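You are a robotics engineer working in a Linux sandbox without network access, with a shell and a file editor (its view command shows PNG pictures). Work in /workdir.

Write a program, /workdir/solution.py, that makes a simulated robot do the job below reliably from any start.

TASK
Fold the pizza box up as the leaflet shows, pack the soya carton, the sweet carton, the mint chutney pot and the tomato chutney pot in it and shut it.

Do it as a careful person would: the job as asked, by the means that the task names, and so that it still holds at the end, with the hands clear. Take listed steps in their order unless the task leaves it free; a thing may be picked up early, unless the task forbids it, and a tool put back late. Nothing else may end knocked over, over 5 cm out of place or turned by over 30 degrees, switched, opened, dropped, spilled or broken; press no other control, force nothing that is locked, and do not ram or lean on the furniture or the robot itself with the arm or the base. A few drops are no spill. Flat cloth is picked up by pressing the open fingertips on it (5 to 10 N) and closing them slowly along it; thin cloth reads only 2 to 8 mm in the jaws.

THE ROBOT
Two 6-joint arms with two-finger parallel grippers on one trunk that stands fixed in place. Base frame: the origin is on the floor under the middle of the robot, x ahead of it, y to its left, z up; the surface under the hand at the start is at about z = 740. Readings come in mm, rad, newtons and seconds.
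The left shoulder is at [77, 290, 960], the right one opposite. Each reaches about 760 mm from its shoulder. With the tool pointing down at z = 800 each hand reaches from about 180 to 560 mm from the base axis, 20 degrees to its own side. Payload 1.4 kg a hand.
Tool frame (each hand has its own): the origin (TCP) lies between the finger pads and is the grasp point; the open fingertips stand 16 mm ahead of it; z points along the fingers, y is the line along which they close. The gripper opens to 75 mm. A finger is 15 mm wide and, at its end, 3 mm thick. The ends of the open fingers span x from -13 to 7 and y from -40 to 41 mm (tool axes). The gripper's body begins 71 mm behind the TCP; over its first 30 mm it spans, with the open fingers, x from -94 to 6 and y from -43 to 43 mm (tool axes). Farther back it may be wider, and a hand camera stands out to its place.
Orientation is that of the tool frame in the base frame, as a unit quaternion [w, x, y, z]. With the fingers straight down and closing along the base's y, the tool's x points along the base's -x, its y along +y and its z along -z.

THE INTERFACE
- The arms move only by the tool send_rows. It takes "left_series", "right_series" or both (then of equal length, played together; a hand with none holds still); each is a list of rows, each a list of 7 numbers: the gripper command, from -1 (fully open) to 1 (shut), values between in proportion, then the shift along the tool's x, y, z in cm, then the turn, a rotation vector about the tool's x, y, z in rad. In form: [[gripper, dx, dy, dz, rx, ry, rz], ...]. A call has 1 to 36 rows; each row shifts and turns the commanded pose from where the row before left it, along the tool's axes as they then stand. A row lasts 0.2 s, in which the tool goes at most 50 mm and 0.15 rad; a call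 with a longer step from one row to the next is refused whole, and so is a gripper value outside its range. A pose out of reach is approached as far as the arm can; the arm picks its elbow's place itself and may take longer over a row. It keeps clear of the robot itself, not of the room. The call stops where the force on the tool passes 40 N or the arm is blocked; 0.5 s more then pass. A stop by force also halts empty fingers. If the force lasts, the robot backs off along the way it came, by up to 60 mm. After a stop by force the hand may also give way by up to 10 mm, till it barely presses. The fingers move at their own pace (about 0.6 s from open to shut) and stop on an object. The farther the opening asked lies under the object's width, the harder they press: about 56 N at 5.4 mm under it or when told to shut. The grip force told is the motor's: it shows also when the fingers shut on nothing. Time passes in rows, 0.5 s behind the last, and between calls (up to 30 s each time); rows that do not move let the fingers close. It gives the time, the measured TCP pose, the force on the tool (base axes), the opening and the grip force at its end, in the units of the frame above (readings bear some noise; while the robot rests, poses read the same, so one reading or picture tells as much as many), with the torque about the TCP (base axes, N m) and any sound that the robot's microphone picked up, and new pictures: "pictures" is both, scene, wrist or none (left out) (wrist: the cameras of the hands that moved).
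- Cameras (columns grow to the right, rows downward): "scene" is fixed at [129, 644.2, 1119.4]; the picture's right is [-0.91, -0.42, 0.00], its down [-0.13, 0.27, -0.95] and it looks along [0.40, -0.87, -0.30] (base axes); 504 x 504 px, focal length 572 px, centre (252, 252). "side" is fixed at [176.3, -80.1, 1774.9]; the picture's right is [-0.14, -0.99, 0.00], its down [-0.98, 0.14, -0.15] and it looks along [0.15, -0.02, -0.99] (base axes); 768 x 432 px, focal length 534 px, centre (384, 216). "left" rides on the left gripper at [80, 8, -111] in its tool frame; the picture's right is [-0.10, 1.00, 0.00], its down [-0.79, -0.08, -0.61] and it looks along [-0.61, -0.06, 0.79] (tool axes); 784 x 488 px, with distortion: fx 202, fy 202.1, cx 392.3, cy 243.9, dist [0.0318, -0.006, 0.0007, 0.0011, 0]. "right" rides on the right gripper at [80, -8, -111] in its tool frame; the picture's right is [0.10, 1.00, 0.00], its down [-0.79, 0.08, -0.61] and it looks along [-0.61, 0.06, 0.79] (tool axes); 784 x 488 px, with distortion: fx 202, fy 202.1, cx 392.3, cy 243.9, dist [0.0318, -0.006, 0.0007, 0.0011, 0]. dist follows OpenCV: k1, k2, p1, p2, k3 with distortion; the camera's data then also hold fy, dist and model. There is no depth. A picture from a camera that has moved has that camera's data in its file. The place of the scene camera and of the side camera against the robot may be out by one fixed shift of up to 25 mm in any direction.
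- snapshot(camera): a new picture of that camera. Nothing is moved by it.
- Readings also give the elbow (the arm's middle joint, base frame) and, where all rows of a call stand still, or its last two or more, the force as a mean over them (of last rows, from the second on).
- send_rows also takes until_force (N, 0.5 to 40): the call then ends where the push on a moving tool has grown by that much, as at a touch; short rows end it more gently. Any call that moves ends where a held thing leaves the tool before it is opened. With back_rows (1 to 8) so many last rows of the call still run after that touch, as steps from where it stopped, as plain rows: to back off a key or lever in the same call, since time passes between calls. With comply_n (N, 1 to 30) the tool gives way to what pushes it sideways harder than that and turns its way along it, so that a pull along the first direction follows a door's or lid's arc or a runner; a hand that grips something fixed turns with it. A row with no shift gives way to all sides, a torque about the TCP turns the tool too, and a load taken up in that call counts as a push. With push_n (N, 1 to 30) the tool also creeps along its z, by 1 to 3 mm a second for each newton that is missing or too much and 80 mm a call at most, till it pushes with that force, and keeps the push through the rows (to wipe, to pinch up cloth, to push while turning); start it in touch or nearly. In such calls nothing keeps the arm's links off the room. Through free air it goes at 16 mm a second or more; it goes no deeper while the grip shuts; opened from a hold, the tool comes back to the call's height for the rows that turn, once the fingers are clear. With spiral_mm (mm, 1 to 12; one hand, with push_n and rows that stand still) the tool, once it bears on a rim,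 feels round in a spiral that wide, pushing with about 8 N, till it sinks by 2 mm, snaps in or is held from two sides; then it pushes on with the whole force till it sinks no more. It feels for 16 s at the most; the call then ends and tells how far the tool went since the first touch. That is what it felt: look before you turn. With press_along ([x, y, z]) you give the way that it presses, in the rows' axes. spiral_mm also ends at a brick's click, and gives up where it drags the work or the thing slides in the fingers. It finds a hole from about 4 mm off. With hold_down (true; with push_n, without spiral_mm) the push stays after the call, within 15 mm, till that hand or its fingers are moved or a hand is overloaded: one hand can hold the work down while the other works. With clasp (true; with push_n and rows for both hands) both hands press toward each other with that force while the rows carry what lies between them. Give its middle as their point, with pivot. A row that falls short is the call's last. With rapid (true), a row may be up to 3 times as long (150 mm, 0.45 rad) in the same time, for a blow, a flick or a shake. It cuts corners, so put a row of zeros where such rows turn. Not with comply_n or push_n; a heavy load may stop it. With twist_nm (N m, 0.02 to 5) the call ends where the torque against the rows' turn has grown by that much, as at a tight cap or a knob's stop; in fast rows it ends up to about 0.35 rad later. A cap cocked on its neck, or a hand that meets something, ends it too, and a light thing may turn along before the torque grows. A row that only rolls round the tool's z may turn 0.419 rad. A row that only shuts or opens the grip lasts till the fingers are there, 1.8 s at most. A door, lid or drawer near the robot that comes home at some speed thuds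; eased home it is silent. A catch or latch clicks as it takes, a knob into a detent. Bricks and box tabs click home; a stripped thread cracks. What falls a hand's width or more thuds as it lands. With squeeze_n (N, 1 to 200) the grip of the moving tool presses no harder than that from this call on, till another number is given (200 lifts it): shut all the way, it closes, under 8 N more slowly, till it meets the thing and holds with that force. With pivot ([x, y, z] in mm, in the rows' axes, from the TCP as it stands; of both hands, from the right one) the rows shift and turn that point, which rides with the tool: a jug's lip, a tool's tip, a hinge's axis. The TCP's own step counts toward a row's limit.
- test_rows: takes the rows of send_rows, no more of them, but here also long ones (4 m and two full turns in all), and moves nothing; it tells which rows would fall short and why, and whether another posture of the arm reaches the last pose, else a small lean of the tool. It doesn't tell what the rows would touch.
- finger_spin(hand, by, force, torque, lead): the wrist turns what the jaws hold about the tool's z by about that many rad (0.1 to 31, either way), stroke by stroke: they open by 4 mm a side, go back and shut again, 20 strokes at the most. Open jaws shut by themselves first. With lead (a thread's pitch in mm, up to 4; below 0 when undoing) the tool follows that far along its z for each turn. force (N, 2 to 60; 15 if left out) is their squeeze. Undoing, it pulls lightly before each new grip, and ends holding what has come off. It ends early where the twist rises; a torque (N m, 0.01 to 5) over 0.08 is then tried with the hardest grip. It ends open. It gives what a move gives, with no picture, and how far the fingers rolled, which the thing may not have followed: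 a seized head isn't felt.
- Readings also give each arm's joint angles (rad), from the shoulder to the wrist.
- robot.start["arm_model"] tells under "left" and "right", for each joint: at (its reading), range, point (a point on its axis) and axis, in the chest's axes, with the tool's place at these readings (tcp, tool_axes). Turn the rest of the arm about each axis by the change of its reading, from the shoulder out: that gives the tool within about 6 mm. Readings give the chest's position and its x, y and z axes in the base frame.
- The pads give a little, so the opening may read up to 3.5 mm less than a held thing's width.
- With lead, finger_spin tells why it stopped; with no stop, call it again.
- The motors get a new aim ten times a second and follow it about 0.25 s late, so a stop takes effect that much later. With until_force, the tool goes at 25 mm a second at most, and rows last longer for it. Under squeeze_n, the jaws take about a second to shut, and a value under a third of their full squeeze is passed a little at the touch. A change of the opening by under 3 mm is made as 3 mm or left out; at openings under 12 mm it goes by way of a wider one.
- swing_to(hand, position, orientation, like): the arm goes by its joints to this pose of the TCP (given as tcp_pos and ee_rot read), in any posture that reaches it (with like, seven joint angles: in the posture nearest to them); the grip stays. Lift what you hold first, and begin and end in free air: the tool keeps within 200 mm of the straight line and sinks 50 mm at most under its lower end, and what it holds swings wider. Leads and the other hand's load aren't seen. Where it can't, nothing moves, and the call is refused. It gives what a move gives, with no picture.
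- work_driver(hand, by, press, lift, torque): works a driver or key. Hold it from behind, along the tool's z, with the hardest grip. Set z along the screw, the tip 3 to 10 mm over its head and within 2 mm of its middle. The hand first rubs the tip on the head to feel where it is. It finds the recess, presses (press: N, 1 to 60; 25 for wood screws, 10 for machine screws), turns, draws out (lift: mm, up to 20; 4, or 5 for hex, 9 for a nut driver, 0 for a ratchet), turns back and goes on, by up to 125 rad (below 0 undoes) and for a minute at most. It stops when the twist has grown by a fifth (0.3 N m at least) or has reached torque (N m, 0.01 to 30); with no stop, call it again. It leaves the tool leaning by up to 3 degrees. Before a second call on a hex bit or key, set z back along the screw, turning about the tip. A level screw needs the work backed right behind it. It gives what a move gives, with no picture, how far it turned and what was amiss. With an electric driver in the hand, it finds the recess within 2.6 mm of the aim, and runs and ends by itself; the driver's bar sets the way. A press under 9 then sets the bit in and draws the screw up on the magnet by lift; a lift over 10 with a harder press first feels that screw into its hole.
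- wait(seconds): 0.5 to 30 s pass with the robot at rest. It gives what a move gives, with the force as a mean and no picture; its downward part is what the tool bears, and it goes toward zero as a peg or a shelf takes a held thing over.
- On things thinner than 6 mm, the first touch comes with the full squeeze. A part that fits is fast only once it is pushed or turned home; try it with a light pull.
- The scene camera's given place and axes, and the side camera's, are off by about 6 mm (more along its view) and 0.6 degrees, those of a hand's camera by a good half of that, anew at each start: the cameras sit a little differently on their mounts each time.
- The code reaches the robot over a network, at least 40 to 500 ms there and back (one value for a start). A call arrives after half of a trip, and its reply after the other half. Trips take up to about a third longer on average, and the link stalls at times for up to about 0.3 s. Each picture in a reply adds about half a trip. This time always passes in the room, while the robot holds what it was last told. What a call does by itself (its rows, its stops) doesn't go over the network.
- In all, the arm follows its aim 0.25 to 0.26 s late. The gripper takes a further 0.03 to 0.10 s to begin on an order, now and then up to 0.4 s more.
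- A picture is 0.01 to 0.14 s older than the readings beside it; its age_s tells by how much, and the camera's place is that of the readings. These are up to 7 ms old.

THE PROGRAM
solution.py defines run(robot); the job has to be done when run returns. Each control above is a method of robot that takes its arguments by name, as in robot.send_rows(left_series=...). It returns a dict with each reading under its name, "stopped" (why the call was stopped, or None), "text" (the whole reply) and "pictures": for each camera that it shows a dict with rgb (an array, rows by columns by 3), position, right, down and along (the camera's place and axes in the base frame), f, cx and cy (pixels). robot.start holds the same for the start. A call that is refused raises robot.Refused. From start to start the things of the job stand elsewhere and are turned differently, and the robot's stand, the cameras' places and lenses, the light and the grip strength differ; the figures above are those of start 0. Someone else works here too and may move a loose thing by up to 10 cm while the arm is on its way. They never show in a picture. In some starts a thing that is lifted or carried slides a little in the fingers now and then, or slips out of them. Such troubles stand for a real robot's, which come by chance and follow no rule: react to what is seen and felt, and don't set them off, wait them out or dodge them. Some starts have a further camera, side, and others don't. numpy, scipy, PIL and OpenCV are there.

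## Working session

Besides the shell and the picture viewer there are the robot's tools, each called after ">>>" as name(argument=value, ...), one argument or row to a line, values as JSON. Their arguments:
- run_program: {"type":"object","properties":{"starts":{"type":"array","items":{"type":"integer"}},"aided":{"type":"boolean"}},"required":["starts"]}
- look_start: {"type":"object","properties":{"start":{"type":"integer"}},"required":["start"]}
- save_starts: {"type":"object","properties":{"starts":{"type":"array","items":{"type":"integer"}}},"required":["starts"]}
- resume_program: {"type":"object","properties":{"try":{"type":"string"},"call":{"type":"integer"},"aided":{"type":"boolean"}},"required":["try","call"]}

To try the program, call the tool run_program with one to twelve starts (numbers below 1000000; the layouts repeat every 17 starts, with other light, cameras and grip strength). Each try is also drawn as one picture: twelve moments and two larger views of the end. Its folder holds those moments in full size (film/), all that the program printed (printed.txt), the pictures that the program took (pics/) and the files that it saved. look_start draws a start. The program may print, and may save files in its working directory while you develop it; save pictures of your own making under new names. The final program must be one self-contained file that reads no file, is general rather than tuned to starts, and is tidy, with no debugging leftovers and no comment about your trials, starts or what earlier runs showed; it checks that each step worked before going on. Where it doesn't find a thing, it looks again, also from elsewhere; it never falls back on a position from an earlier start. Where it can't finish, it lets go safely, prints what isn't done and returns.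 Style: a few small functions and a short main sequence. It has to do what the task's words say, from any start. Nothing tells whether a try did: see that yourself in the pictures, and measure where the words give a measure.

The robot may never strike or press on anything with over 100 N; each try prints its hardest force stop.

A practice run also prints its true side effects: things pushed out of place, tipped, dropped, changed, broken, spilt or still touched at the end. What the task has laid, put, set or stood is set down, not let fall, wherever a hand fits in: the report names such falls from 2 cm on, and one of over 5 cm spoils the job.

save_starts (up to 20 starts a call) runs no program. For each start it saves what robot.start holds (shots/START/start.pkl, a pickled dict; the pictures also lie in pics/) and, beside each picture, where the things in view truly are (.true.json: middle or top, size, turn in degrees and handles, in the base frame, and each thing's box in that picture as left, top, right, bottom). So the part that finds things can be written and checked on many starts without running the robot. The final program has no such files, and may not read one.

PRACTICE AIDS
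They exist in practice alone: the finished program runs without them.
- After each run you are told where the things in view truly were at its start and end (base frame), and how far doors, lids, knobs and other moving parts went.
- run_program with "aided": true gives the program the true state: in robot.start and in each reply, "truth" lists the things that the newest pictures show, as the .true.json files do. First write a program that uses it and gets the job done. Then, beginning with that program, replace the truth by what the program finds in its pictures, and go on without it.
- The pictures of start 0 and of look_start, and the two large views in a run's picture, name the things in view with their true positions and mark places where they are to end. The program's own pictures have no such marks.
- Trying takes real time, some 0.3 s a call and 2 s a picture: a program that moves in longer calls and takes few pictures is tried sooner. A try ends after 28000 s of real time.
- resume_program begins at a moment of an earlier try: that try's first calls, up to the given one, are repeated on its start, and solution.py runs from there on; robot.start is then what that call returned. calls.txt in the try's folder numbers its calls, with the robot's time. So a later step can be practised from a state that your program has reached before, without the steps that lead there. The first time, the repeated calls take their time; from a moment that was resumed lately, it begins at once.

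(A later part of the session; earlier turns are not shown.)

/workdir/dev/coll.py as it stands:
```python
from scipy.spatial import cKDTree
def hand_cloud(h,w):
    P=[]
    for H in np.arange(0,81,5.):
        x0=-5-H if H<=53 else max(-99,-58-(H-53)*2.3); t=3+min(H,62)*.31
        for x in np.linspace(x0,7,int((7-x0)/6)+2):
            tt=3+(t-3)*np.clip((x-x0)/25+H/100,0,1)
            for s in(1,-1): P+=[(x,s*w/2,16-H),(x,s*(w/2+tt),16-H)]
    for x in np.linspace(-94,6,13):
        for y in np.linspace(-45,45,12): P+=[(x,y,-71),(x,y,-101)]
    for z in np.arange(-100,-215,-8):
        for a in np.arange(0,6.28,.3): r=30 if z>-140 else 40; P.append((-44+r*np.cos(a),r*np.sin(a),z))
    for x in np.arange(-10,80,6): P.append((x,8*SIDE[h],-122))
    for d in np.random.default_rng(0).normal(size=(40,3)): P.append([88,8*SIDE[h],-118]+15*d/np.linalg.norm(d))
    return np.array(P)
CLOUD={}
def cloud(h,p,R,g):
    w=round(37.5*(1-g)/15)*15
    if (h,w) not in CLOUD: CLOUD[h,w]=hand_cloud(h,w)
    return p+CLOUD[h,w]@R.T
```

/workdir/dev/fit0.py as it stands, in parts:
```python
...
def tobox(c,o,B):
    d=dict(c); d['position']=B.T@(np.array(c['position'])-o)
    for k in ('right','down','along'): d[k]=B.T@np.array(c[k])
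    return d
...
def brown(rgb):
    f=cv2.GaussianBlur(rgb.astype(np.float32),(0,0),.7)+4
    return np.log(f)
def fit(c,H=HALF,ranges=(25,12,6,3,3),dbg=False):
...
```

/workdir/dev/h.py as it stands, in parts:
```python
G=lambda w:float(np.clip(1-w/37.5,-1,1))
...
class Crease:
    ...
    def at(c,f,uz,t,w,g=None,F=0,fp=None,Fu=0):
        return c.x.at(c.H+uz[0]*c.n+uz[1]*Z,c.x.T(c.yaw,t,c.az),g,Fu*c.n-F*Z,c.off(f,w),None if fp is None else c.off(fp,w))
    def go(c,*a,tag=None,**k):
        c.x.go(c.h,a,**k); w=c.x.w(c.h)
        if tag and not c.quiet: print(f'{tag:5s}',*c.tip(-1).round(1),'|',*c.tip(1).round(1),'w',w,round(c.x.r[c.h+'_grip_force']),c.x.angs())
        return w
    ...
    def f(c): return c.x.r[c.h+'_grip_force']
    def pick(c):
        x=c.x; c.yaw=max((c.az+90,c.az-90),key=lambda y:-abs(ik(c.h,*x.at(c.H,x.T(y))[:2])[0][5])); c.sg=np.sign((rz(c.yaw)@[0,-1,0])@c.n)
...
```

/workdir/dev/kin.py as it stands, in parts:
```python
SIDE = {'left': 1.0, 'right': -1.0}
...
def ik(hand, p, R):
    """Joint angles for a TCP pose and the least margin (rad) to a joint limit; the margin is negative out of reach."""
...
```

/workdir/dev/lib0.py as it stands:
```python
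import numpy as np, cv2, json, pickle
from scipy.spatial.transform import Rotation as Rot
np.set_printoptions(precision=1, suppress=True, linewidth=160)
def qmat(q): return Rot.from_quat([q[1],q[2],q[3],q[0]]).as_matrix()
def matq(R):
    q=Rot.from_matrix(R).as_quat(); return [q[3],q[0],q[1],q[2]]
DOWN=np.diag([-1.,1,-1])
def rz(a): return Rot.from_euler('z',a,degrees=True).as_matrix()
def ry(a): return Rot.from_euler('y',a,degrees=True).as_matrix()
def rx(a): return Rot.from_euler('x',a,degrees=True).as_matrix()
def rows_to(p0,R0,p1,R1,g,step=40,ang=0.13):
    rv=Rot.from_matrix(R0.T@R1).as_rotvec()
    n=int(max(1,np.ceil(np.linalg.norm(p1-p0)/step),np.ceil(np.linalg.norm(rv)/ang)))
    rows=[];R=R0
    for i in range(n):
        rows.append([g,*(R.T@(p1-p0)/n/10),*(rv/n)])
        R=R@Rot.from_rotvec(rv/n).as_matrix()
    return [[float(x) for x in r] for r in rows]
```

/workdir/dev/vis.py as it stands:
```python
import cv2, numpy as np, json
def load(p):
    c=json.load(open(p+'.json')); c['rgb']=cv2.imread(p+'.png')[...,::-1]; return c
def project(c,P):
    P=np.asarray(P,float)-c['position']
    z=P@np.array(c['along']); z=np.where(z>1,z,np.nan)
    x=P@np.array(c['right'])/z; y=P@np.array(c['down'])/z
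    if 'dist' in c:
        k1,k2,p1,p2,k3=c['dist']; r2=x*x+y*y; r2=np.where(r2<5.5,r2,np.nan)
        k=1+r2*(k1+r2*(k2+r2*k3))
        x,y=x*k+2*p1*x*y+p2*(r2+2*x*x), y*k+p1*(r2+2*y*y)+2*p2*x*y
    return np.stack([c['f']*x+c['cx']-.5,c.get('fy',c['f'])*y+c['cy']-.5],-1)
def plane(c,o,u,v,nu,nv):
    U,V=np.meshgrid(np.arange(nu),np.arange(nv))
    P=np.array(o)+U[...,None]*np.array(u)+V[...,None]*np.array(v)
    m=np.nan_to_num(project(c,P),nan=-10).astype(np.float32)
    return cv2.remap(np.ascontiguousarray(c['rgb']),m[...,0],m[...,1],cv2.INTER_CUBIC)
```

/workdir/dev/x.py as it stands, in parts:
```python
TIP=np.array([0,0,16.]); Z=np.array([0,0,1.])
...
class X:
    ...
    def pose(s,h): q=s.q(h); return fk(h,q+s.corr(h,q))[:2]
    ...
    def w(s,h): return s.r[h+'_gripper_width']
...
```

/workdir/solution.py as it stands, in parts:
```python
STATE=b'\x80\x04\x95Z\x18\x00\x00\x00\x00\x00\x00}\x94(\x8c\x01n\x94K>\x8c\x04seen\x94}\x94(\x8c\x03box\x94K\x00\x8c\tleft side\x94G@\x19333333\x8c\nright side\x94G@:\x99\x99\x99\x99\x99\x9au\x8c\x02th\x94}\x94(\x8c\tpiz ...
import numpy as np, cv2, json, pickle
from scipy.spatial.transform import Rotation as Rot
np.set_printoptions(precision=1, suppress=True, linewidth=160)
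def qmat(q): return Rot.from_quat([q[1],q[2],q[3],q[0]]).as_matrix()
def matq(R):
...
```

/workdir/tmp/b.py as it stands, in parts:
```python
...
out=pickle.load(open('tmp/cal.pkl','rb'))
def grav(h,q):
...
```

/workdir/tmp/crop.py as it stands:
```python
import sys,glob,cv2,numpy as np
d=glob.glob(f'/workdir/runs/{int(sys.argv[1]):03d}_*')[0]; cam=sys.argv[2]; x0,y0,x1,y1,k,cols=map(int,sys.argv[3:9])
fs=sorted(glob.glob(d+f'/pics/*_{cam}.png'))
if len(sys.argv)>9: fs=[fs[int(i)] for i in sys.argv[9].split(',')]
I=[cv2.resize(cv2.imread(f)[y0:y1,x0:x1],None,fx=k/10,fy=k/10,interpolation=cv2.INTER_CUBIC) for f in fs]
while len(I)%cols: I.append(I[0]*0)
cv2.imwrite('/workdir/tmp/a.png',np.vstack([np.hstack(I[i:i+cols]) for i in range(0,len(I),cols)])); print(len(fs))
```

>>> resume_program(
  try="031_start3",
  call=62,
  aided=true,
)

```text
start 3: the program ran to its end; ended at 114 s after 7 calls; force stops 0; side effects: snack box lid is still touched; picture: runs/032_start3/film.png
truly, at the start (base frame, mm): pizza box middle [412.0, -172.0, 741.0], turned -166.0 degrees; soya carton middle [458.0, 156.0, 764.0], turned -88.0 degrees; pizza box inside top [413.0, -173.0, 743.0], turned -166.0 degrees; sweet carton middle [537.0, 159.0, 760.0], turned -88.0 degrees; mint chutney pot middle [305.0, 152.0, 763.0], turned -88.0 degrees; tomato chutney pot middle [380.0, 154.0, 763.0], turned -88.0 degrees; pizza box right front ear middle [276.0, -84.0, 741.0], turned to -0.0 degrees (shut 90.0, open 0.0); pizza box front wall middle [385.0, -58.0, 741.0], turned to -0.0 degrees (shut 90.0, open 0.0); pizza box wall top middle [378.0, -30.0, 741.0], turned to -0.0 degrees (shut 90.0, open 0.0); pizza box inner wall middle [372.0, -3.0, 741.0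], turned to 0.0 degrees (shut 90.0, open 0.0); pizza box right side middle [304.0, -198.0, 741.0], turned to 0.0 degrees (shut 90.0, open 0.0); pizza box left front ear middle [493.0, -31.0, 741.0], turned to -0.0 degrees (shut 90.0, open 0.0); pizza box left side middle [521.0, -145.0, 741.0], turned to 0.0 degrees (shut 90.0, open 0.0); pizza box right back ear middle [331.0, -311.0, 741.0], turned to 0.0 degrees (shut 90.0, open 0.0); pizza box back wall middle [440.0, -285.0, 741.0], turned to -0.0 degrees (shut 90.0, open 0.0); snack board middle [420.0, 155.0, 744.0], turned -88.0 degrees
truly, at the end (base frame, mm): pizza box middle [404.0, -176.0, 742.0], turned -166.0 degrees; soya carton middle [458.0, 156.0, 764.0], turned -88.0 degrees; pizza box inside top [405.0, -177.0, 743.0], turned -166.0 degrees; sweet carton middle [537.0, 159.0, 760.0], turned -88.0 degrees; mint chutney pot middle [305.0, 152.0, 763.0], turned -88.0 degrees; tomato chutney pot middle [380.0, 154.0, 763.0], turned -88.0 degrees; pizza box right lid wing middle [362.0, -425.0, 741.0], turned to 0.1 degrees (shut 90.0, open 0.0); pizza box lid middle [460.0, -397.0, 741.0], turned to 0.1 degrees (shut 90.0, open 0.0); pizza box lid flap middle [486.0, -501.0, 741.0], turned to 0.1 degrees (shut 90.0, open 0.0); pizza box right back ear middle [327.0, -315.0, 753.0], turned to 0.0 degrees (shut 90.0, open 0.0); pizza box back wall middle [433.0, -289.0, 742.0], turned to -0.1 degrees (shut 90.0, open 0.0); pizza box left lid wing middle [559.0, -376.0, 741.0], turned to 0.0 degrees (shut 90.0, open 0.0); pizza box left back ear middle [541.0, -261.0, 744.0], turned to 0.4 degrees (shut 90.0, open 0.0); pizza box right side middle [299.0, -202.0, 753.0], turned to 26.6 degrees (shut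 90.0, open 0.0); pizza box left side middle [513.0, -148.0, 744.0], turned to 6.3 degrees (shut 90.0, open 0.0); snack board middle [420.0, 155.0, 744.0], turned -88.0 degrees
truly, parts that move: pizza box right front ear turns from 90 (shut) to 0 (open) degrees: -0 at the start, -0 to -0 on the way, 0 at the end; pizza box front wall turns from 90 (shut) to 0 (open) degrees: -0 at the start, -0 to -0 on the way, 0 at the end; pizza box wall top turns from 90 (shut) to 0 (open) degrees: -0 at the start, -0 to -0 on the way, -0 at the end; pizza box inner wall turns from 90 (shut) to 0 (open) degrees: 0 at the start, 0 to 0 on the way, -0 at the end; pizza box right side turns from 90 (shut) to 0 (open) degrees: 0 at the start, 0 to 56.3 on the way, 26.6 at the end; pizza box left front ear turns from 90 (shut) to 0 (open) degrees: -0 at the start, -0 to 0.2 on the way, 0.2 at the end; pizza box left side turns from 90 (shut) to 0 (open) degrees: 0 at the start, -0.1 to 6.3 on the way, 6.3 at the end; pizza box right back ear turns from 90 (shut) to 0 (open) degrees: 0 at the start, 0 to 0 on the way, 0 at the end
```

```bash
cd /workdir && ./pr; python3 tmp/crop.py 32 right 325 200 385 250 45 4 -7,-6,-5,-4,-3,-2,-1
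```

```text
runs/032_start3
g     -27.8 -2.8 | 43.9 0.4 w 71.8 10  rw=4.9
3     -28.4 -3.4 | 43.3 0.9 w 71.8 10  rw=6.4
4     -28.7 -1.9 | 42.7 3.3 w 71.6 9  rw=8.0
5     -29.2 -1.9 | 42.1 4.4 w 71.5 8  rw=9.7
6     -29.2 -1.8 | 41.8 5.7 w 71.4 8  rw=11.6
8     -28.5 -0.8 | 29.6 7.0 w 58.6 0  rw=0.1
10    -28.1 -0.3 | 17.3 6.2 w 45.8 0 
7
```

View /workdir/tmp/a.png

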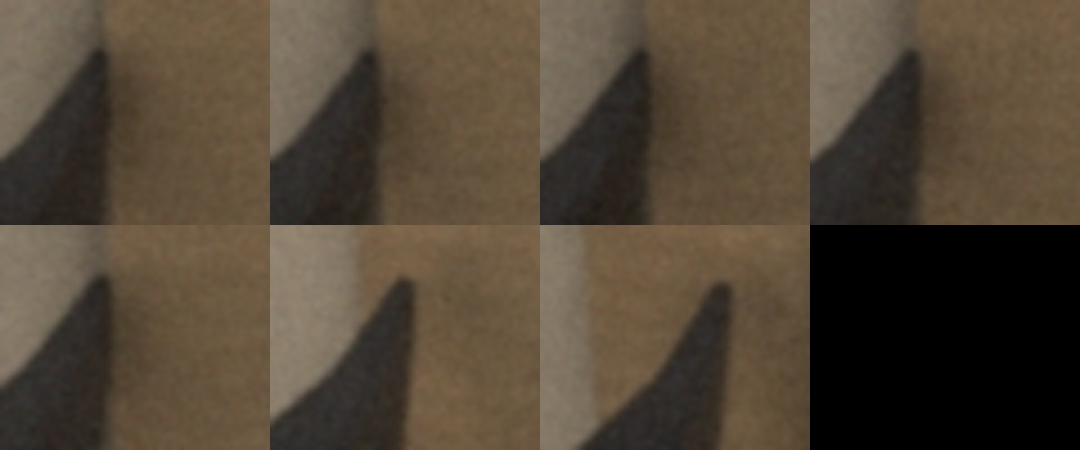

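```bash
cd /workdir && cat > dev/e5.py <<'E'
def run(robot):
    x=X(robot); h='right'; c=Crease(x,h,(82,240),0,90,41.8); c.pick(); w0=w=x.w(h); A=np.array([39.3-w,3])
    c.go(c.at(-1,A,-2,w,G(w-5),F=28),squeeze_n=17,tag='g')
    for t in (5,8,12,16,20,24,28): w=c.go(c.at(-1,A,-t,w,G(w-6),F=28),tag=str(t),ang=.04)
    for i in range(3): w=c.go(c.at(-1,A,-t,w-3,G(w-8),F=28),tag=str(t),still=1)
E
./mk e5 31 62
```

```text
runs/031_start3
```

>>> resume_program(
  try="031_start3",
  call=62,
  aided=true,
)

```text
start 3: the program ran to its end; ended at 122 s after 11 calls; force stops 0; side effects: snack box lid is still touched; picture: runs/033_start3/film.png
truly, at the start (base frame, mm): pizza box middle [412.0, -172.0, 741.0], turned -166.0 degrees; soya carton middle [458.0, 156.0, 764.0], turned -88.0 degrees; pizza box inside top [413.0, -173.0, 743.0], turned -166.0 degrees; sweet carton middle [537.0, 159.0, 760.0], turned -88.0 degrees; mint chutney pot middle [305.0, 152.0, 763.0], turned -88.0 degrees; tomato chutney pot middle [380.0, 154.0, 763.0], turned -88.0 degrees; pizza box right front ear middle [276.0, -84.0, 741.0], turned to -0.0 degrees (shut 90.0, open 0.0); pizza box front wall middle [385.0, -58.0, 741.0], turned to -0.0 degrees (shut 90.0, open 0.0); pizza box wall top middle [378.0, -30.0, 741.0], turned to -0.0 degrees (shut 90.0, open 0.0); pizza box inner wall middle [372.0, -3.0, 741.0], turned to 0.0 degrees (shut 90.0, open 0.0); pizza box right side middle [304.0, -198.0, 741.0], turned to 0.0 degrees (shut 90.0, open 0.0); pizza box left front ear middle [493.0, -31.0, 741.0], turned to -0.0 degrees (shut 90.0, open 0.0); pizza box left side middle [521.0, -145.0, 741.0], turned to 0.0 degrees (shut 90.0, open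 0.0); pizza box right back ear middle [331.0, -311.0, 741.0], turned to 0.0 degrees (shut 90.0, open 0.0); pizza box back wall middle [440.0, -285.0, 741.0], turned to -0.0 degrees (shut 90.0, open 0.0); snack board middle [420.0, 155.0, 744.0], turned -88.0 degrees
truly, at the end (base frame, mm): pizza box middle [405.0, -175.0, 742.0], turned -166.0 degrees; soya carton middle [458.0, 156.0, 764.0], turned -88.0 degrees; pizza box inside top [405.0, -177.0, 743.0], turned -166.0 degrees; sweet carton middle [537.0, 159.0, 760.0], turned -88.0 degrees; mint chutney pot middle [305.0, 152.0, 763.0], turned -88.0 degrees; tomato chutney pot middle [380.0, 154.0, 763.0], turned -88.0 degrees; pizza box right lid wing middle [364.0, -425.0, 747.0], turned to 16.4 degrees (shut 90.0, open 0.0); pizza box lid middle [461.0, -397.0, 741.0], turned to 0.0 degrees (shut 90.0, open 0.0); pizza box lid flap middle [488.0, -500.0, 742.0], turned to 0.1 degrees (shut 90.0, open 0.0); pizza box right back ear middle [328.0, -315.0, 753.0], turned to 0.0 degrees (shut 90.0, open 0.0); pizza box back wall middle [434.0, -289.0, 741.0], turned to -0.0 degrees (shut 90.0, open 0.0); pizza box left lid wing middle [560.0, -375.0, 742.0], turned to 0.0 degrees (shut 90.0, open 0.0); pizza box left back ear middle [541.0, -261.0, 744.0], turned to 0.4 degrees (shut 90.0, open 0.0); pizza box right side middle [299.0, -202.0, 753.0], turned to 26.6 degrees (shut 90.0, open 0.0); pizza box left side middle [513.0, -148.0, 744.0], turned to 6.3 degrees (shut 90.0, open 0.0); towel middle [698.0, -314.0, 763.0], its own corners [[757.0, -332.0, 741.0], [728.0, -409.0, 741.0], [728.0, -398.0, 750.0], [732.0, -198.0, 741.0]], 23% lying open
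truly, parts that move: pizza box right front ear turns from 90 (shut) to 0 (open) degrees: -0 at the start, -0 to -0 on the way, -0 at the end; pizza box front wall turns from 90 (shut) to 0 (open) degrees: -0 at the start, -0 to -0 on the way, -0 at the end; pizza box wall top turns from 90 (shut) to 0 (open) degrees: -0 at the start, -0 to -0 on the way, -0 at the end; pizza box inner wall turns from 90 (shut) to 0 (open) degrees: 0 at the start, 0 to 0 on the way, 0 at the end; pizza box right side turns from 90 (shut) to 0 (open) degrees: 0 at the start, 0 to 26.6 on the way, 26.6 at the end; pizza box left front ear turns from 90 (shut) to 0 (open) degrees: -0 at the start, -0 to -0 on the way, -0 at the end; pizza box left side turns from 90 (shut) to 0 (open) degrees: 0 at the start, 0 to 6.3 on the way, 6.3 at the end; pizza box right back ear turns from 90 (shut) to 0 (open) degrees: 0 at the start, 0 to 0 on the way, 0 at the end
```

```bash
cd /workdir && ./pr
```

```text
runs/033_start3
g     -27.5 -3.1 | 44.1 0.3 w 71.7 14  rw=5.3
5     -28.7 -2.0 | 42.4 4.7 w 71.4 15  rw=10.6
8     -28.9 -1.2 | 41.4 9.0 w 71.0 14  rw=15.6
12    -30.5 0.2 | 37.9 15.1 w 70.0 15  rw=23.0
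16    -31.5 0.5 | 34.9 19.2 w 69.0 15  rw=29.1
20    -31.7 0.9 | 31.7 23.9 w 67.5 14  rw=36.7
24    -29.5 1.1 | 25.4 25.6 w 60.1 0  rw=16.4
28    -30.2 1.0 | 19.1 27.0 w 55.7 0 
28    -30.4 1.0 | 10.1 22.4 w 45.8 0 
28    -30.3 1.0 | 1.5 17.7 w 35.9 0 
28    -31.1 1.0 | -8.1 13.1 w 26.0 0 
```

```bash
cd /workdir && cat > tmp/f.py <<'E'
import sys; sys.path.insert(0,'/workdir/dev')
from fit0 import *
T=[]
for h in ('left','right'):
  row=[]
  for n in (0,3,5,9,13):
    st=pickle.load(open(f'shots/{n}/start.pkl','rb')); c=st['pictures'][h]; p,R=np.array(st[h+'_tcp_pos']),qmat(st[h+'_ee_rot'])
    for k in('position','right','down','along'): c[k]=np.array(c[k],float)
    im=cv2.resize(np.ascontiguousarray(c['rgb'][200:300,315:470,::-1]),None,fx=2,fy=2,interpolation=cv2.INTER_CUBIC)
    for s in(1,-1):
        for q in ((7,s*37.5,16),(7,s*40.5,16),(-5,s*37.5,16),(7,s*37.5,-30)):
            u=(project(c,p+R@q)-[315,200]+.5)*2; cv2.circle(im,tuple(int(v) for v in u),1,(0,0,255),-1)
    row.append(im)
    if n in(0,3): print(h,n,R.T@(c['position']-p),(R.T@c['along']*100),c['f'],c['cx'],c['cy'],st[h+'_gripper_width'])
  T.append(np.hstack(row[:4]))
cv2.imwrite('tmp/a.png',np.vstack(T))
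E
python3 tmp/f.py; python3 tmp/c.py | grep -A8 "start3 right" | cut -c1-200
```

```text
left 0 [  80.9    7.5 -110.3] [-60.9  -5.9  79.1] 202.0 392.3 243.9 74.9
left 3 [  81.     7.3 -110.4] [-60.9  -5.9  79.1] 202.0 392.3 243.9 75.0
right 0 [  80.7   -8.1 -110.7] [-60.9   6.   79.1] 202.0 392.3 243.9 74.9
right 3 [  80.6   -8.7 -110.9] [-60.8   5.9  79.2] 202.0 392.3 243.9 75.0
runs/017_start3 right
off      cost 968 rms [3.12 2.72 1.9  0.39 0.5  0.24] off [-1.3 -1.6  1.  -2.3 -2.2 -1.5] cam [-0.  0. -0.] [0. 0. 0.]
off+cam  cost 465 rms [1.22 1.42 0.99 0.2  0.42 0.18] off [-1.2 -1.   1.6 -3.1 -2.6 -1.3] cam [ 0.4 -1.7 -7.2] [ 0.5 -0.6  0.1]
+grav    cost 293 rms [1.06 1.54 0.92 0.23 0.35 0.18] off [-1.2 -1.9  2.7 -3.2 -2.7 -1.6] cam [ 0.5 -2.4 -6. ] [ 0.5 -0.6  0.1]
+lash    cost 254 rms [0.92 1.4  0.8  0.23 0.29 0.14] off [-1.3 -1.5  2.1 -3.1 -2.7 -1.5] cam [ 0.4 -2.1 -6.1] [ 0.5 -0.6  0.1]
+gsign   cost 284 rms [1.07 1.48 0.94 0.23 0.34 0.17] off [-1.2 -1.8  2.6 -3.2 -2.7 -1.6] cam [ 0.6 -2.3 -6.1] [ 0.5 -0.6  0.1]
all      cost 243 rms [1.01 1.29 0.85 0.22 0.29 0.13] off [-1.3 -1.5  2.2 -3.2 -2.7 -1.5] cam [ 0.7 -2.  -6.6] [ 0.5 -0.6  0.1]
   g [ 0.    0.1   0.05 -0.03 -0.34  0.11] lash [-0.16  0.05  0.    0.01 -0.03 -0.04] sign [-0.   -0.05  0.07  0.11  0.09  0.08]
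runs/017_start13 left
```

View /workdir/tmp/a.png

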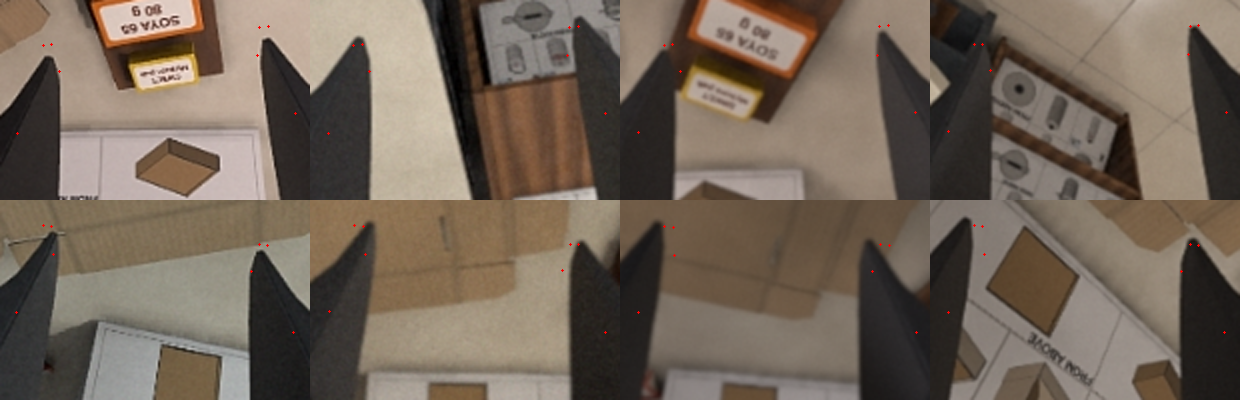

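```bash
cd /workdir && cat > tmp/g.py <<'E'
import sys; sys.path.insert(0,'/workdir/dev')
from fit0 import *
np.set_printoptions(precision=1)
exec(open('dev/coll.py').read()); STATE=None; exec(open('dev/x.py').read())
def ortho(C):
    u,_,vt=np.linalg.svd(C); return u@vt
h='right'
def test(c0,r,x,o,B):
    for k in('position','right','down','along'): c0[k]=np.array(c0[k],float)
    p,R=np.array(r[h+'_tcp_pos']),qmat(r[h+'_ee_rot']); pc,Rc=x.pose(h)
    c=dict(c0); pm=R.T@(c0['position']-p)+[.4,-2.1,-6.1]; c['position']=pc+Rc@pm; M=Rot.from_rotvec(np.radians([.5,-.6,.1])).as_matrix()
    for k in('right','down','along'): c[k]=Rc@M@R.T@c0[k]
    cb=tobox(c,o,B); d,v,res,I,_,cov,_=fit(cb,ranges=(10,6,3,3))
    t=B.T@(pc+Rc@TIP-o); e=v[:3]+np.cross(v[3:],t-cb['position'])
    print('tip',t,'x',(B.T@Rc[:,0])[:2],'err',e,np.degrees(v[3:]),'n',len(res),'sd',np.sqrt(np.diag(cov))[:3], 'pm',pm)
run='runs/026_start3'; L={l['n']:l for l in pickle.load(open(run+'/log.pkl','rb'))}
fs=[f[:-4] for f in sorted(glob.glob(run+'/pics/*_right.png'))][1:]
for i,n in ((0,8),(8,22),(16,36),(24,50)):
    x=X.__new__(X); x.__dict__.update(pickle.loads(L[n]['state'])); x.r=L[n]['r']; test(load(fs[i]),x.r,x,x.o,x.B)
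print(x.o,np.degrees(np.arctan2(x.B[1,0],x.B[0,0])))
o,B,D=pickle.load(open('tmp/cal.pkl','rb'))[('runs/017_start3',h)]; print(o,np.degrees(np.arctan2(B[1,0],B[0,0])))
for d in D[:6]:
    x.r={h+'_tcp_pos':d['p'],h+'_ee_rot':matq(d['R'])}; x.b[h]*=0; c=d['c0']
    if 'rgb' in c: test(c,x.r,x,o,B)
E
python3 tmp/g.py
```

```text
tip [-103.8   18.9   13.1] x [0. 1.] err [ 6.2 -2.   0.7] [0.6 0.7 0.7] n 111 sd [1.  0.8 1. ] pm [  81.4  -10.7 -116.4]
tip [108.   20.6   8.4] x [-0.  1.] err [ 2.9  0.6 -1.2] [0.6 0.1 1. ] n 112 sd [0.9 0.7 0.8] pm [  81.6  -10.2 -116.5]
tip [-96.2 240.   10.3] x [0. 1.] err [ 4.2 -3.6  2.9] [0.3 1.4 0.8] n 138 sd [0.4 0.4 0.4] pm [  81.4  -10.5 -116.6]
tip [ 97.  240.9  11.5] x [0. 1.] err [ 0.9 -0.1 -1. ] [0.3 0.3 0.7] n 178 sd [0.4 0.3 0.3] pm [  81.2  -10.4 -116.8]
[ 412. -172.  740.] -166.0
[ 412. -172.  740.] -166.0
```

```bash
cd /workdir && cat > tmp/h.py <<'E'
import sys; sys.path.insert(0,'/workdir/tmp')
from b import *
np.set_printoptions(precision=1)
exec(open('dev/coll.py').read()); STATE=None; exec(open('dev/x.py').read())
def ortho(C):
    u,_,vt=np.linalg.svd(C); return u@vt
run='runs/026_start3'; L={l['n']:l for l in pickle.load(open(run+'/log.pkl','rb'))}; h='right'
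fs=[f[:-4] for f in sorted(glob.glob(run+'/pics/*_right.png'))][1:]
o,B,D=out[('runs/017_start3',h)]
for i,n in ((0,8),(8,22),(16,36),(24,50)):
    x=X.__new__(X); x.__dict__.update(pickle.loads(L[n]['state'])); r=x.r=L[n]['r']; c0=load(fs[i])
    for k in('position','right','down','along'): c0[k]=np.array(c0[k],float)
    p,R=np.array(r[h+'_tcp_pos']),qmat(r[h+'_ee_rot']); pc,Rc=x.pose(h); c=dict(c0); c['position']=pc+Rc@(R.T@(c0['position']-p)+[0,-2,-6])
    for k in('right','down','along'): c[k]=Rc@R.T@c0[k]
    d,v,res,I,_,cov,_=fit(tobox(c,o,B),ranges=(10,6,3,3)); D.append(dict(c0=c0,d=d,p=p,R=R,cov=cov,cmd=x.cmd[h]))
def fk2(hand,q,dl):
    s = SIDE[hand]
    links = (([0, 0, -s], [60, 300 * s, 960]), ([0, 1, 0], [20, 0, 0]), ([0, 1, 0], [0, 0, 264]),([0, 1, 0], [-60, 0, 245]), ([-s, 0, 0], [0, 0, 74]), ([0, 1, 0], [0, 0, 0]))
    p,R=np.zeros(3),np.eye(3)
    for a,(ax,of),d in zip(q,links,dl): p=p+R@(of+d[:3]); R=R@Rot.from_rotvec(d[3:]).as_matrix()@Rot.from_rotvec(a*np.array(ax,float)).as_matrix()
    R=R@np.array([[1,0,0],[0,0,-s],[0,s,0]]); return p+R@[44,0,166.3],R
for (run,h),(o,B,D) in out.items():
    print(run,h,len(D))
    for d in D:
        c0=d['c0']; C0=ortho(np.array([c0['right'],c0['down'],c0['along']]).T)
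        d['Cm']=d['R'].T@C0; d['pm']=d['R'].T@(c0['position']-d['p'])
        d['C']=ortho(np.array([d['d'][k] for k in('right','down','along')]).T); d['pc']=d['d']['position']
        d['q']=ik(h,d['p'],d['R'])[0]; d['g']=grav(h,d['q']); d['E']=ik(h,*d['cmd'][:2])[0]-d['q']
        d['W']=np.linalg.cholesky(np.linalg.inv(d['cov']+np.diag([.2,.2,.2,1e-3,1e-3,1e-3])**2)).T
    Cm=ortho(np.mean([d['Cm'] for d in D],0)); pm=np.mean([d['pm'] for d in D],0); qm=np.mean([d['q'] for d in D],0)
    for use in ('g l','g l box','g l box gain','g l box geo','g l box sin'):
        def model(v,d):
            dq=v[:6]+v[15:21]*(d['g']-np.array([0,9,5,0,0,0]))+v[21:27]*np.tanh(d['E']/.003)
            if 'gain' in use: dq=dq+v[27:33]*(d['q']-qm)
            if 'sin' in use: dq=dq+v[27:33]*np.sin(d['q']-qm)+v[33:39]*(np.cos(d['q']-qm)-1)
            p,R=fk2(h,d['q']+dq,v[39:].reshape(6,6) if 'geo' in use else np.zeros((6,6))); c=v[6:12]
            B2=B@Rot.from_rotvec([0,0,v[14]]).as_matrix(); o2=o+[v[12],v[13],0]
            return B2.T@(p+R@(pm+c[:3])-o2),B2.T@R@Rot.from_rotvec(c[3:]).as_matrix()@Cm
        def err(v,d):
            p,C=model(v,d); return np.r_[p-d['pc'],Rot.from_matrix(C@d['C'].T).as_rotvec()]
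        sig=np.r_[[.05]*6,[3]*3,[.01]*3,[5,5,.01] if 'box' in use else [.3,.3,.005],.001,.002,.002,.01,.01,.01,[.003]*6,[.02]*12,([2]*3+[.005]*3)*6*('geo' in use)]
        r=least_squares(lambda v:np.r_[np.concatenate([d['W']@err(v,d) for d in D]),v/sig],np.zeros(len(sig)),x_scale=sig,loss='soft_l1',max_nfev=15)
        v=r.x; e=[]
        for d in D:
            if np.sqrt(np.diag(d['cov']))[:3].max()<1.5:
                z=err(v,d); t=d['C']@Cm.T@([0,0,16]-pm); e.append(np.r_[z[:3]+np.cross(z[3:],t),np.degrees(z[3:])])
        print(f'{use:13s} {r.cost:.0f}',np.sqrt(np.mean(np.square(e),0)),'off',np.degrees(v[:6]),'cam',v[6:9],'box',v[12:14],np.degrees(v[14]).round(1), *([100*v[27:33]] if 'gain' in use else [100*v[27:39]] if 'sin' in use else []))
        if len(D)>22 and use in('g l','g l box gain'): print(np.array(e[-4:])[:,:3].ravel())
E
timeout 550 python3 tmp/h.py | sed 's/  */ /g;s/\[ /[/g'
```

```text
runs/017_start3 left 22
g l 145 [1.2 1.2 0.9 0.1 0.3 0.1] off [1.6 -1.2 1.3 -3.7 1. -3.6] cam [-3.6 -2.1 -1.9] box [0.9 -0.8] -2.1
g l box 106 [1. 0.9 0.7 0.1 0.2 0.1] off [0.9 -0.4 0.2 -3.5 1.1 -3.5] cam [-4.1 -2.1 -2.2] box [9.3 0.9] -1.2
g l box gain 111 [0.9 0.9 0.8 0.1 0.2 0.2] off [0.8 -0.3 0.4 -3.6 1.1 -3.4] cam [-3.8 -2.1 -2.4] box [9.5 1.9] -1.2 [-0.2 0.1 -0.5 -0.2 -0.5 -0. ]
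g l box geo 77 [0.8 0.7 0.6 0.1 0.2 0.1] off [1.1 0.6 -0.4 -3.4 0.8 -3.3] cam [-4.3 -1.8 -1. ] box [9.2 1. ] -1.2
g l box sin 124 [0.9 1. 0.8 0.1 0.2 0.1] off [0.8 -0.4 0.5 -3.6 1.1 -3.5] cam [-3.8 -2.2 -2.2] box [9.4 2.3] -1.2 [-0.2 0.2 -0.5 -0.2 -0.4 0. 0.1 0.2 0.3 0.2 -0.3 -0.3]
runs/017_start3 right 26
g l 268 [1.4 1.3 1.4 0.2 0.6 0.2] off [-1.1 -2. 2.9 -3.4 -2.6 -1.8] cam [0.4 -2.3 -6.9] box [0.4 0.2] -0.4
[-2.8 -0.8 -1.5 -0.5 -0.3 2.2 -3.2 2. -4.5 -0.1 0. 1.6]
g l box 202 [0.9 1.3 1.2 0.2 0.4 0.2] off [-0.6 -1.1 1.6 -3.1 -2.6 -1.5] cam [-0.4 -2.3 -6. ] box [5.6 4. ] -0.1
g l box gain 185 [0.7 1. 1.2 0.2 0.4 0.2] off [-0.6 -1.1 1.9 -3.4 -2.6 -1.6] cam [-0.2 -2.4 -6.8] box [5. 3.8] -0.1 [-0.1 0.8 -0.6 0.3 -0.8 -0.1]
[-0.6 -2. -1.7 0.1 -2. 0.2 -1.5 0.4 -4.5 0.1 0.7 -0.2]
g l box geo 155 [0.8 1.2 1.2 0.2 0.4 0.1] off [-0.5 -0.7 0.8 -2.6 -2.6 -1.5] cam [-0.4 -2.4 -3.7] box [3.6 3.2] -0.1
g l box sin 173 [0.8 1. 1.2 0.2 0.4 0.2] off [-0.6 -1.2 1.9 -3.3 -2.6 -1.6] cam [-0.1 -2.3 -6.9] box [4.7 3.6] -0.1 [-0.1 0.7 -0.5 0.1 -0.1 -0.1 1.4 1.4 -1.7 1.9 0.8 -0.1]
runs/017_start13 left 22
g l 171 [1.1 0.9 1.4 0.1 0.2 0.2] off [-0.2 -0.2 0.8 -0.9 -0.1 -1.5] cam [-1.1 2.1 -2.1] box [-0.2 1.6] -0.2
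g l box 165 [1. 0.9 1.4 0.1 0.3 0.2] off [-0.3 -0.3 1. -0.9 -0.1 -1.5] cam [-1.1 2. -2.4] box [-0.2 2.7] -0.2
g l box gain 157 [1. 0.8 1.4 0.1 0.3 0.2] off [-0.4 -0.3 1.4 -0.8 -0.2 -1.5] cam [-1.4 1.7 -2.6] box [-0.4 3.3] -0.2 [-0.2 0.5 -0.5 -0.5 -0.8 0.2]
g l box geo 69 [0.7 0.8 0.6 0.1 0.2 0.1] off [-0.1 0.5 0.9 -1.2 -0.7 -1.2] cam [-1.1 2.8 -0.5] box [0.8 1.8] -0.3
g l box sin 152 [0.9 0.8 1.4 0.1 0.2 0.2] off [-0.4 -0.3 1.3 -0.8 -0.2 -1.5] cam [-1.5 1.7 -2.6] box [-0. 2.9] -0.2 [-0.3 -0.3 -0.6 -0.6 -0.9 0.3 0.2 -1.1 0.2 0.7 -1.8 0. ]
runs/017_start13 right 22
g l 172 [1.1 0.7 0.9 0.2 0.3 0.1] off [-0.8 -0.4 1.4 0.4 -1.2 1.6] cam [-0.3 -2. -4.6] box [-7.4 -0.1] -0.8
g l box 142 [1.1 0.6 0.9 0.2 0.4 0.1] off [-0.3 -0.5 1.5 0.4 -1.2 1.6] cam [-0.3 -2. -4.8] box [-9.2 2.3] -0.3
g l box gain 140 [1.2 0.7 0.9 0.2 0.4 0.1] off [-0.3 -0.6 1.7 0.3 -1.2 1.7] cam [-0. -2. -5.2] box [-9.9 2.6] -0.3 [0. 1.1 0.3 0.5 -0.2 -0.2]
g l box geo 90 [1. 0.6 0.7 0.1 0.3 0.1] off [-0.2 0.2 0.8 0.6 -1. 1.4] cam [-0.6 -1.9 -3.3] box [-7.7 2.3] -0.4
g l box sin 136 [1.1 0.7 0.9 0.2 0.4 0.1] off [-0.3 -0.5 1.4 0.5 -1.2 1.6] cam [-0.2 -2. -4.6] box [-9.3 1.9] -0.4 [-0. 0.4 0.1 0.6 0.2 -0.2 0.2 0.6 0.1 1.5 -0.4 -0.3]
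```

```bash
cd /workdir && cat > tmp/s.py <<'E'
import sys; sys.path.insert(0,'/workdir/dev')
from fit0 import *
for n in range(17):
    st=pickle.load(open(f'shots/{n}/start.pkl','rb')); T={}
    for f in glob.glob(f'shots/{n}/pics/*.true.json'):
        j=json.load(open(f)); j=j if isinstance(j,list) else j.get('things',j)
        for t in j: T[t['name']]=t
    t=T['pizza box']; o=np.array([*t['centre'][:2],740.]); B=rz(t['yaw']); s=f'{n:2d}'
    for h in ('right','left'):
        c=st['pictures'][h]; L=brown(c['rgb'])
        for name,P in (('card',[(x,y,0) for x in range(-60,61,20) for y in range(-120,280,20)]),('tab',[(x,y,0) for x in (-190,190) for y in range(-200,380,10)])):
            u=project(c,o+np.array(P)@B.T); u=u[np.isfinite(u).all(1)]; u=u[(u>0).all(1)&(u<[783,487]).all(1)].astype(int); v=L[u[:,1],u[:,0]]; v=v[v[:,0]>np.log(65)]
            s+=f' | {name} '+('%.2f %.2f %3.0f'%(np.median(v[:,0]-v[:,2]),np.median(v[:,0]-v[:,1]),np.exp(np.median(v[:,0]))) if len(v)>8 else '    -    -   ')
    print(s,*[f"{k[:5]} {T[k]['centre'][0]:.0f},{T[k]['centre'][1]:.0f}" for k in T if not any(w in k for w in('pizza','carton','pot','board'))])
E
python3 tmp/s.py
```

```text
 0 | card 0.38 0.13 111 | tab 0.12 0.02 119 | card 0.48 0.23 115 | tab 0.24 0.13 136
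 1 | card 0.49 0.21 114 | tab 0.23 0.10 115 | card 0.46 0.20 123 | tab 0.21 0.09 138
 2 | card 0.62 0.26 116 | tab 0.35 0.15 135 | card 0.43 0.15  93 | tab 0.17 0.04 107
 3 | card 0.51 0.21 139 | tab 0.26 0.10 146 | card 0.47 0.19 152 | tab 0.23 0.08 165
 4 | card 0.46 0.19 142 | tab 0.21 0.09 152 | card 0.51 0.21 106 | tab 0.26 0.11 114
 5 | card 0.44 0.20 106 | tab 0.19 0.09 102 | card 0.49 0.23 134 | tab 0.24 0.12 131
 6 | card 0.49 0.19 108 | tab 0.23 0.08 107 | card 0.48 0.18 100 | tab 0.22 0.08  94
 7 | card 0.52 0.22 120 | tab 0.26 0.11 143 | card 0.53 0.23 109 | tab 0.26 0.11 120
 8 | card 0.42 0.16 106 | tab 0.15 0.05 130 | card 0.45 0.18 111 | tab 0.19 0.07 122
 9 | card 0.51 0.22 119 | tab 0.22 0.09 133 | card 0.50 0.20 140 | tab 0.25 0.09 164 towel 306,-610
10 | card 0.46 0.17  86 | tab 0.19 0.07  93 | card 0.55 0.23  91 | tab 0.29 0.12 105
11 | card 0.44 0.18 132 | tab 0.18 0.07 131 | card 0.35 0.13 121 | tab 0.09 0.02 128
12 | card 0.53 0.25 122 | tab 0.27 0.14 130 | card 0.54 0.25 107 | tab 0.28 0.14 117
13 | card 0.60 0.24  90 | tab 0.34 0.13  96 | card 0.60 0.25  97 | tab 0.36 0.16 105
14 | card 0.56 0.23  97 | tab 0.30 0.12 116 | card 0.60 0.25 104 | tab 0.33 0.14 122
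15 | card 0.40 0.15 134 | tab 0.17 0.05 115 | card 0.47 0.20 119 | tab 0.22 0.09  98
16 | card 0.56 0.25  98 | tab 0.28 0.13  94 | card 0.55 0.26 107 | tab 0.28 0.14 134
```

```bash
cd /workdir; ls; ls dev tmp runs | head -150; cat mk; wc -l dev/*.py
```

```text
dev
mk
pics
pr
runs
shots
solution.py
start0
tmp
dev:
coll.py
e1.py
e2.py
e3.py
e4.py
e5.py
fit0.py
h.py
kin.py
lib0.py
tail.py
vis.py
x.py

runs:
002_start0
003_start0
004_start0
005_start2
006_start2
007_start3
008_start3
009_start3
010_start3
011_start3
012_start3
013_start3
014_start12
015_start3
016_start3
017_start13
017_start3
018_start3
019_start3
020_start3
021_start3
022_start3
023_start3
024_start3
025_start3
026_start3
027_start3
028_start3
029_start3
030_start3
031_start3
032_start3
033_start3

tmp:
a.png
a.py
b.py
c.py
cal.pkl
crop.py
d.py
e.py
f.py
flex.pkl
g.py
h.py
left.npz
lg.py
m0.png
m1.png
mont.py
mont2.py
mont3.py
r.py
right.npz
s.py
#!/usr/bin/env python3
import sys,pickle,glob,os
os.chdir('/workdir'); st=None
if len(sys.argv)>2:
    d=glob.glob(f'runs/{int(sys.argv[2]):03d}_*'+(sys.argv[4] if len(sys.argv)>4 else ''))[0]; L=pickle.load(open(d+'/log.pkl','rb'))
    st=[l for l in L if l['n']==int(sys.argv[3])][0]['state']; print(d)
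open('solution.py','w').write(f'STATE={st!r}\n'+''.join(open(f'dev/{n}.py').read() for n in ['lib0','kin','coll','x','h',sys.argv[1],'tail']))
   20 dev/coll.py
   15 dev/e1.py
   11 dev/e2.py
   16 dev/e3.py
    5 dev/e4.py
    5 dev/e5.py
   60 dev/fit0.py
   48 dev/h.py
   36 dev/kin.py
   18 dev/lib0.py
    8 dev/tail.py
   17 dev/vis.py
  122 dev/x.py
  381 total
```

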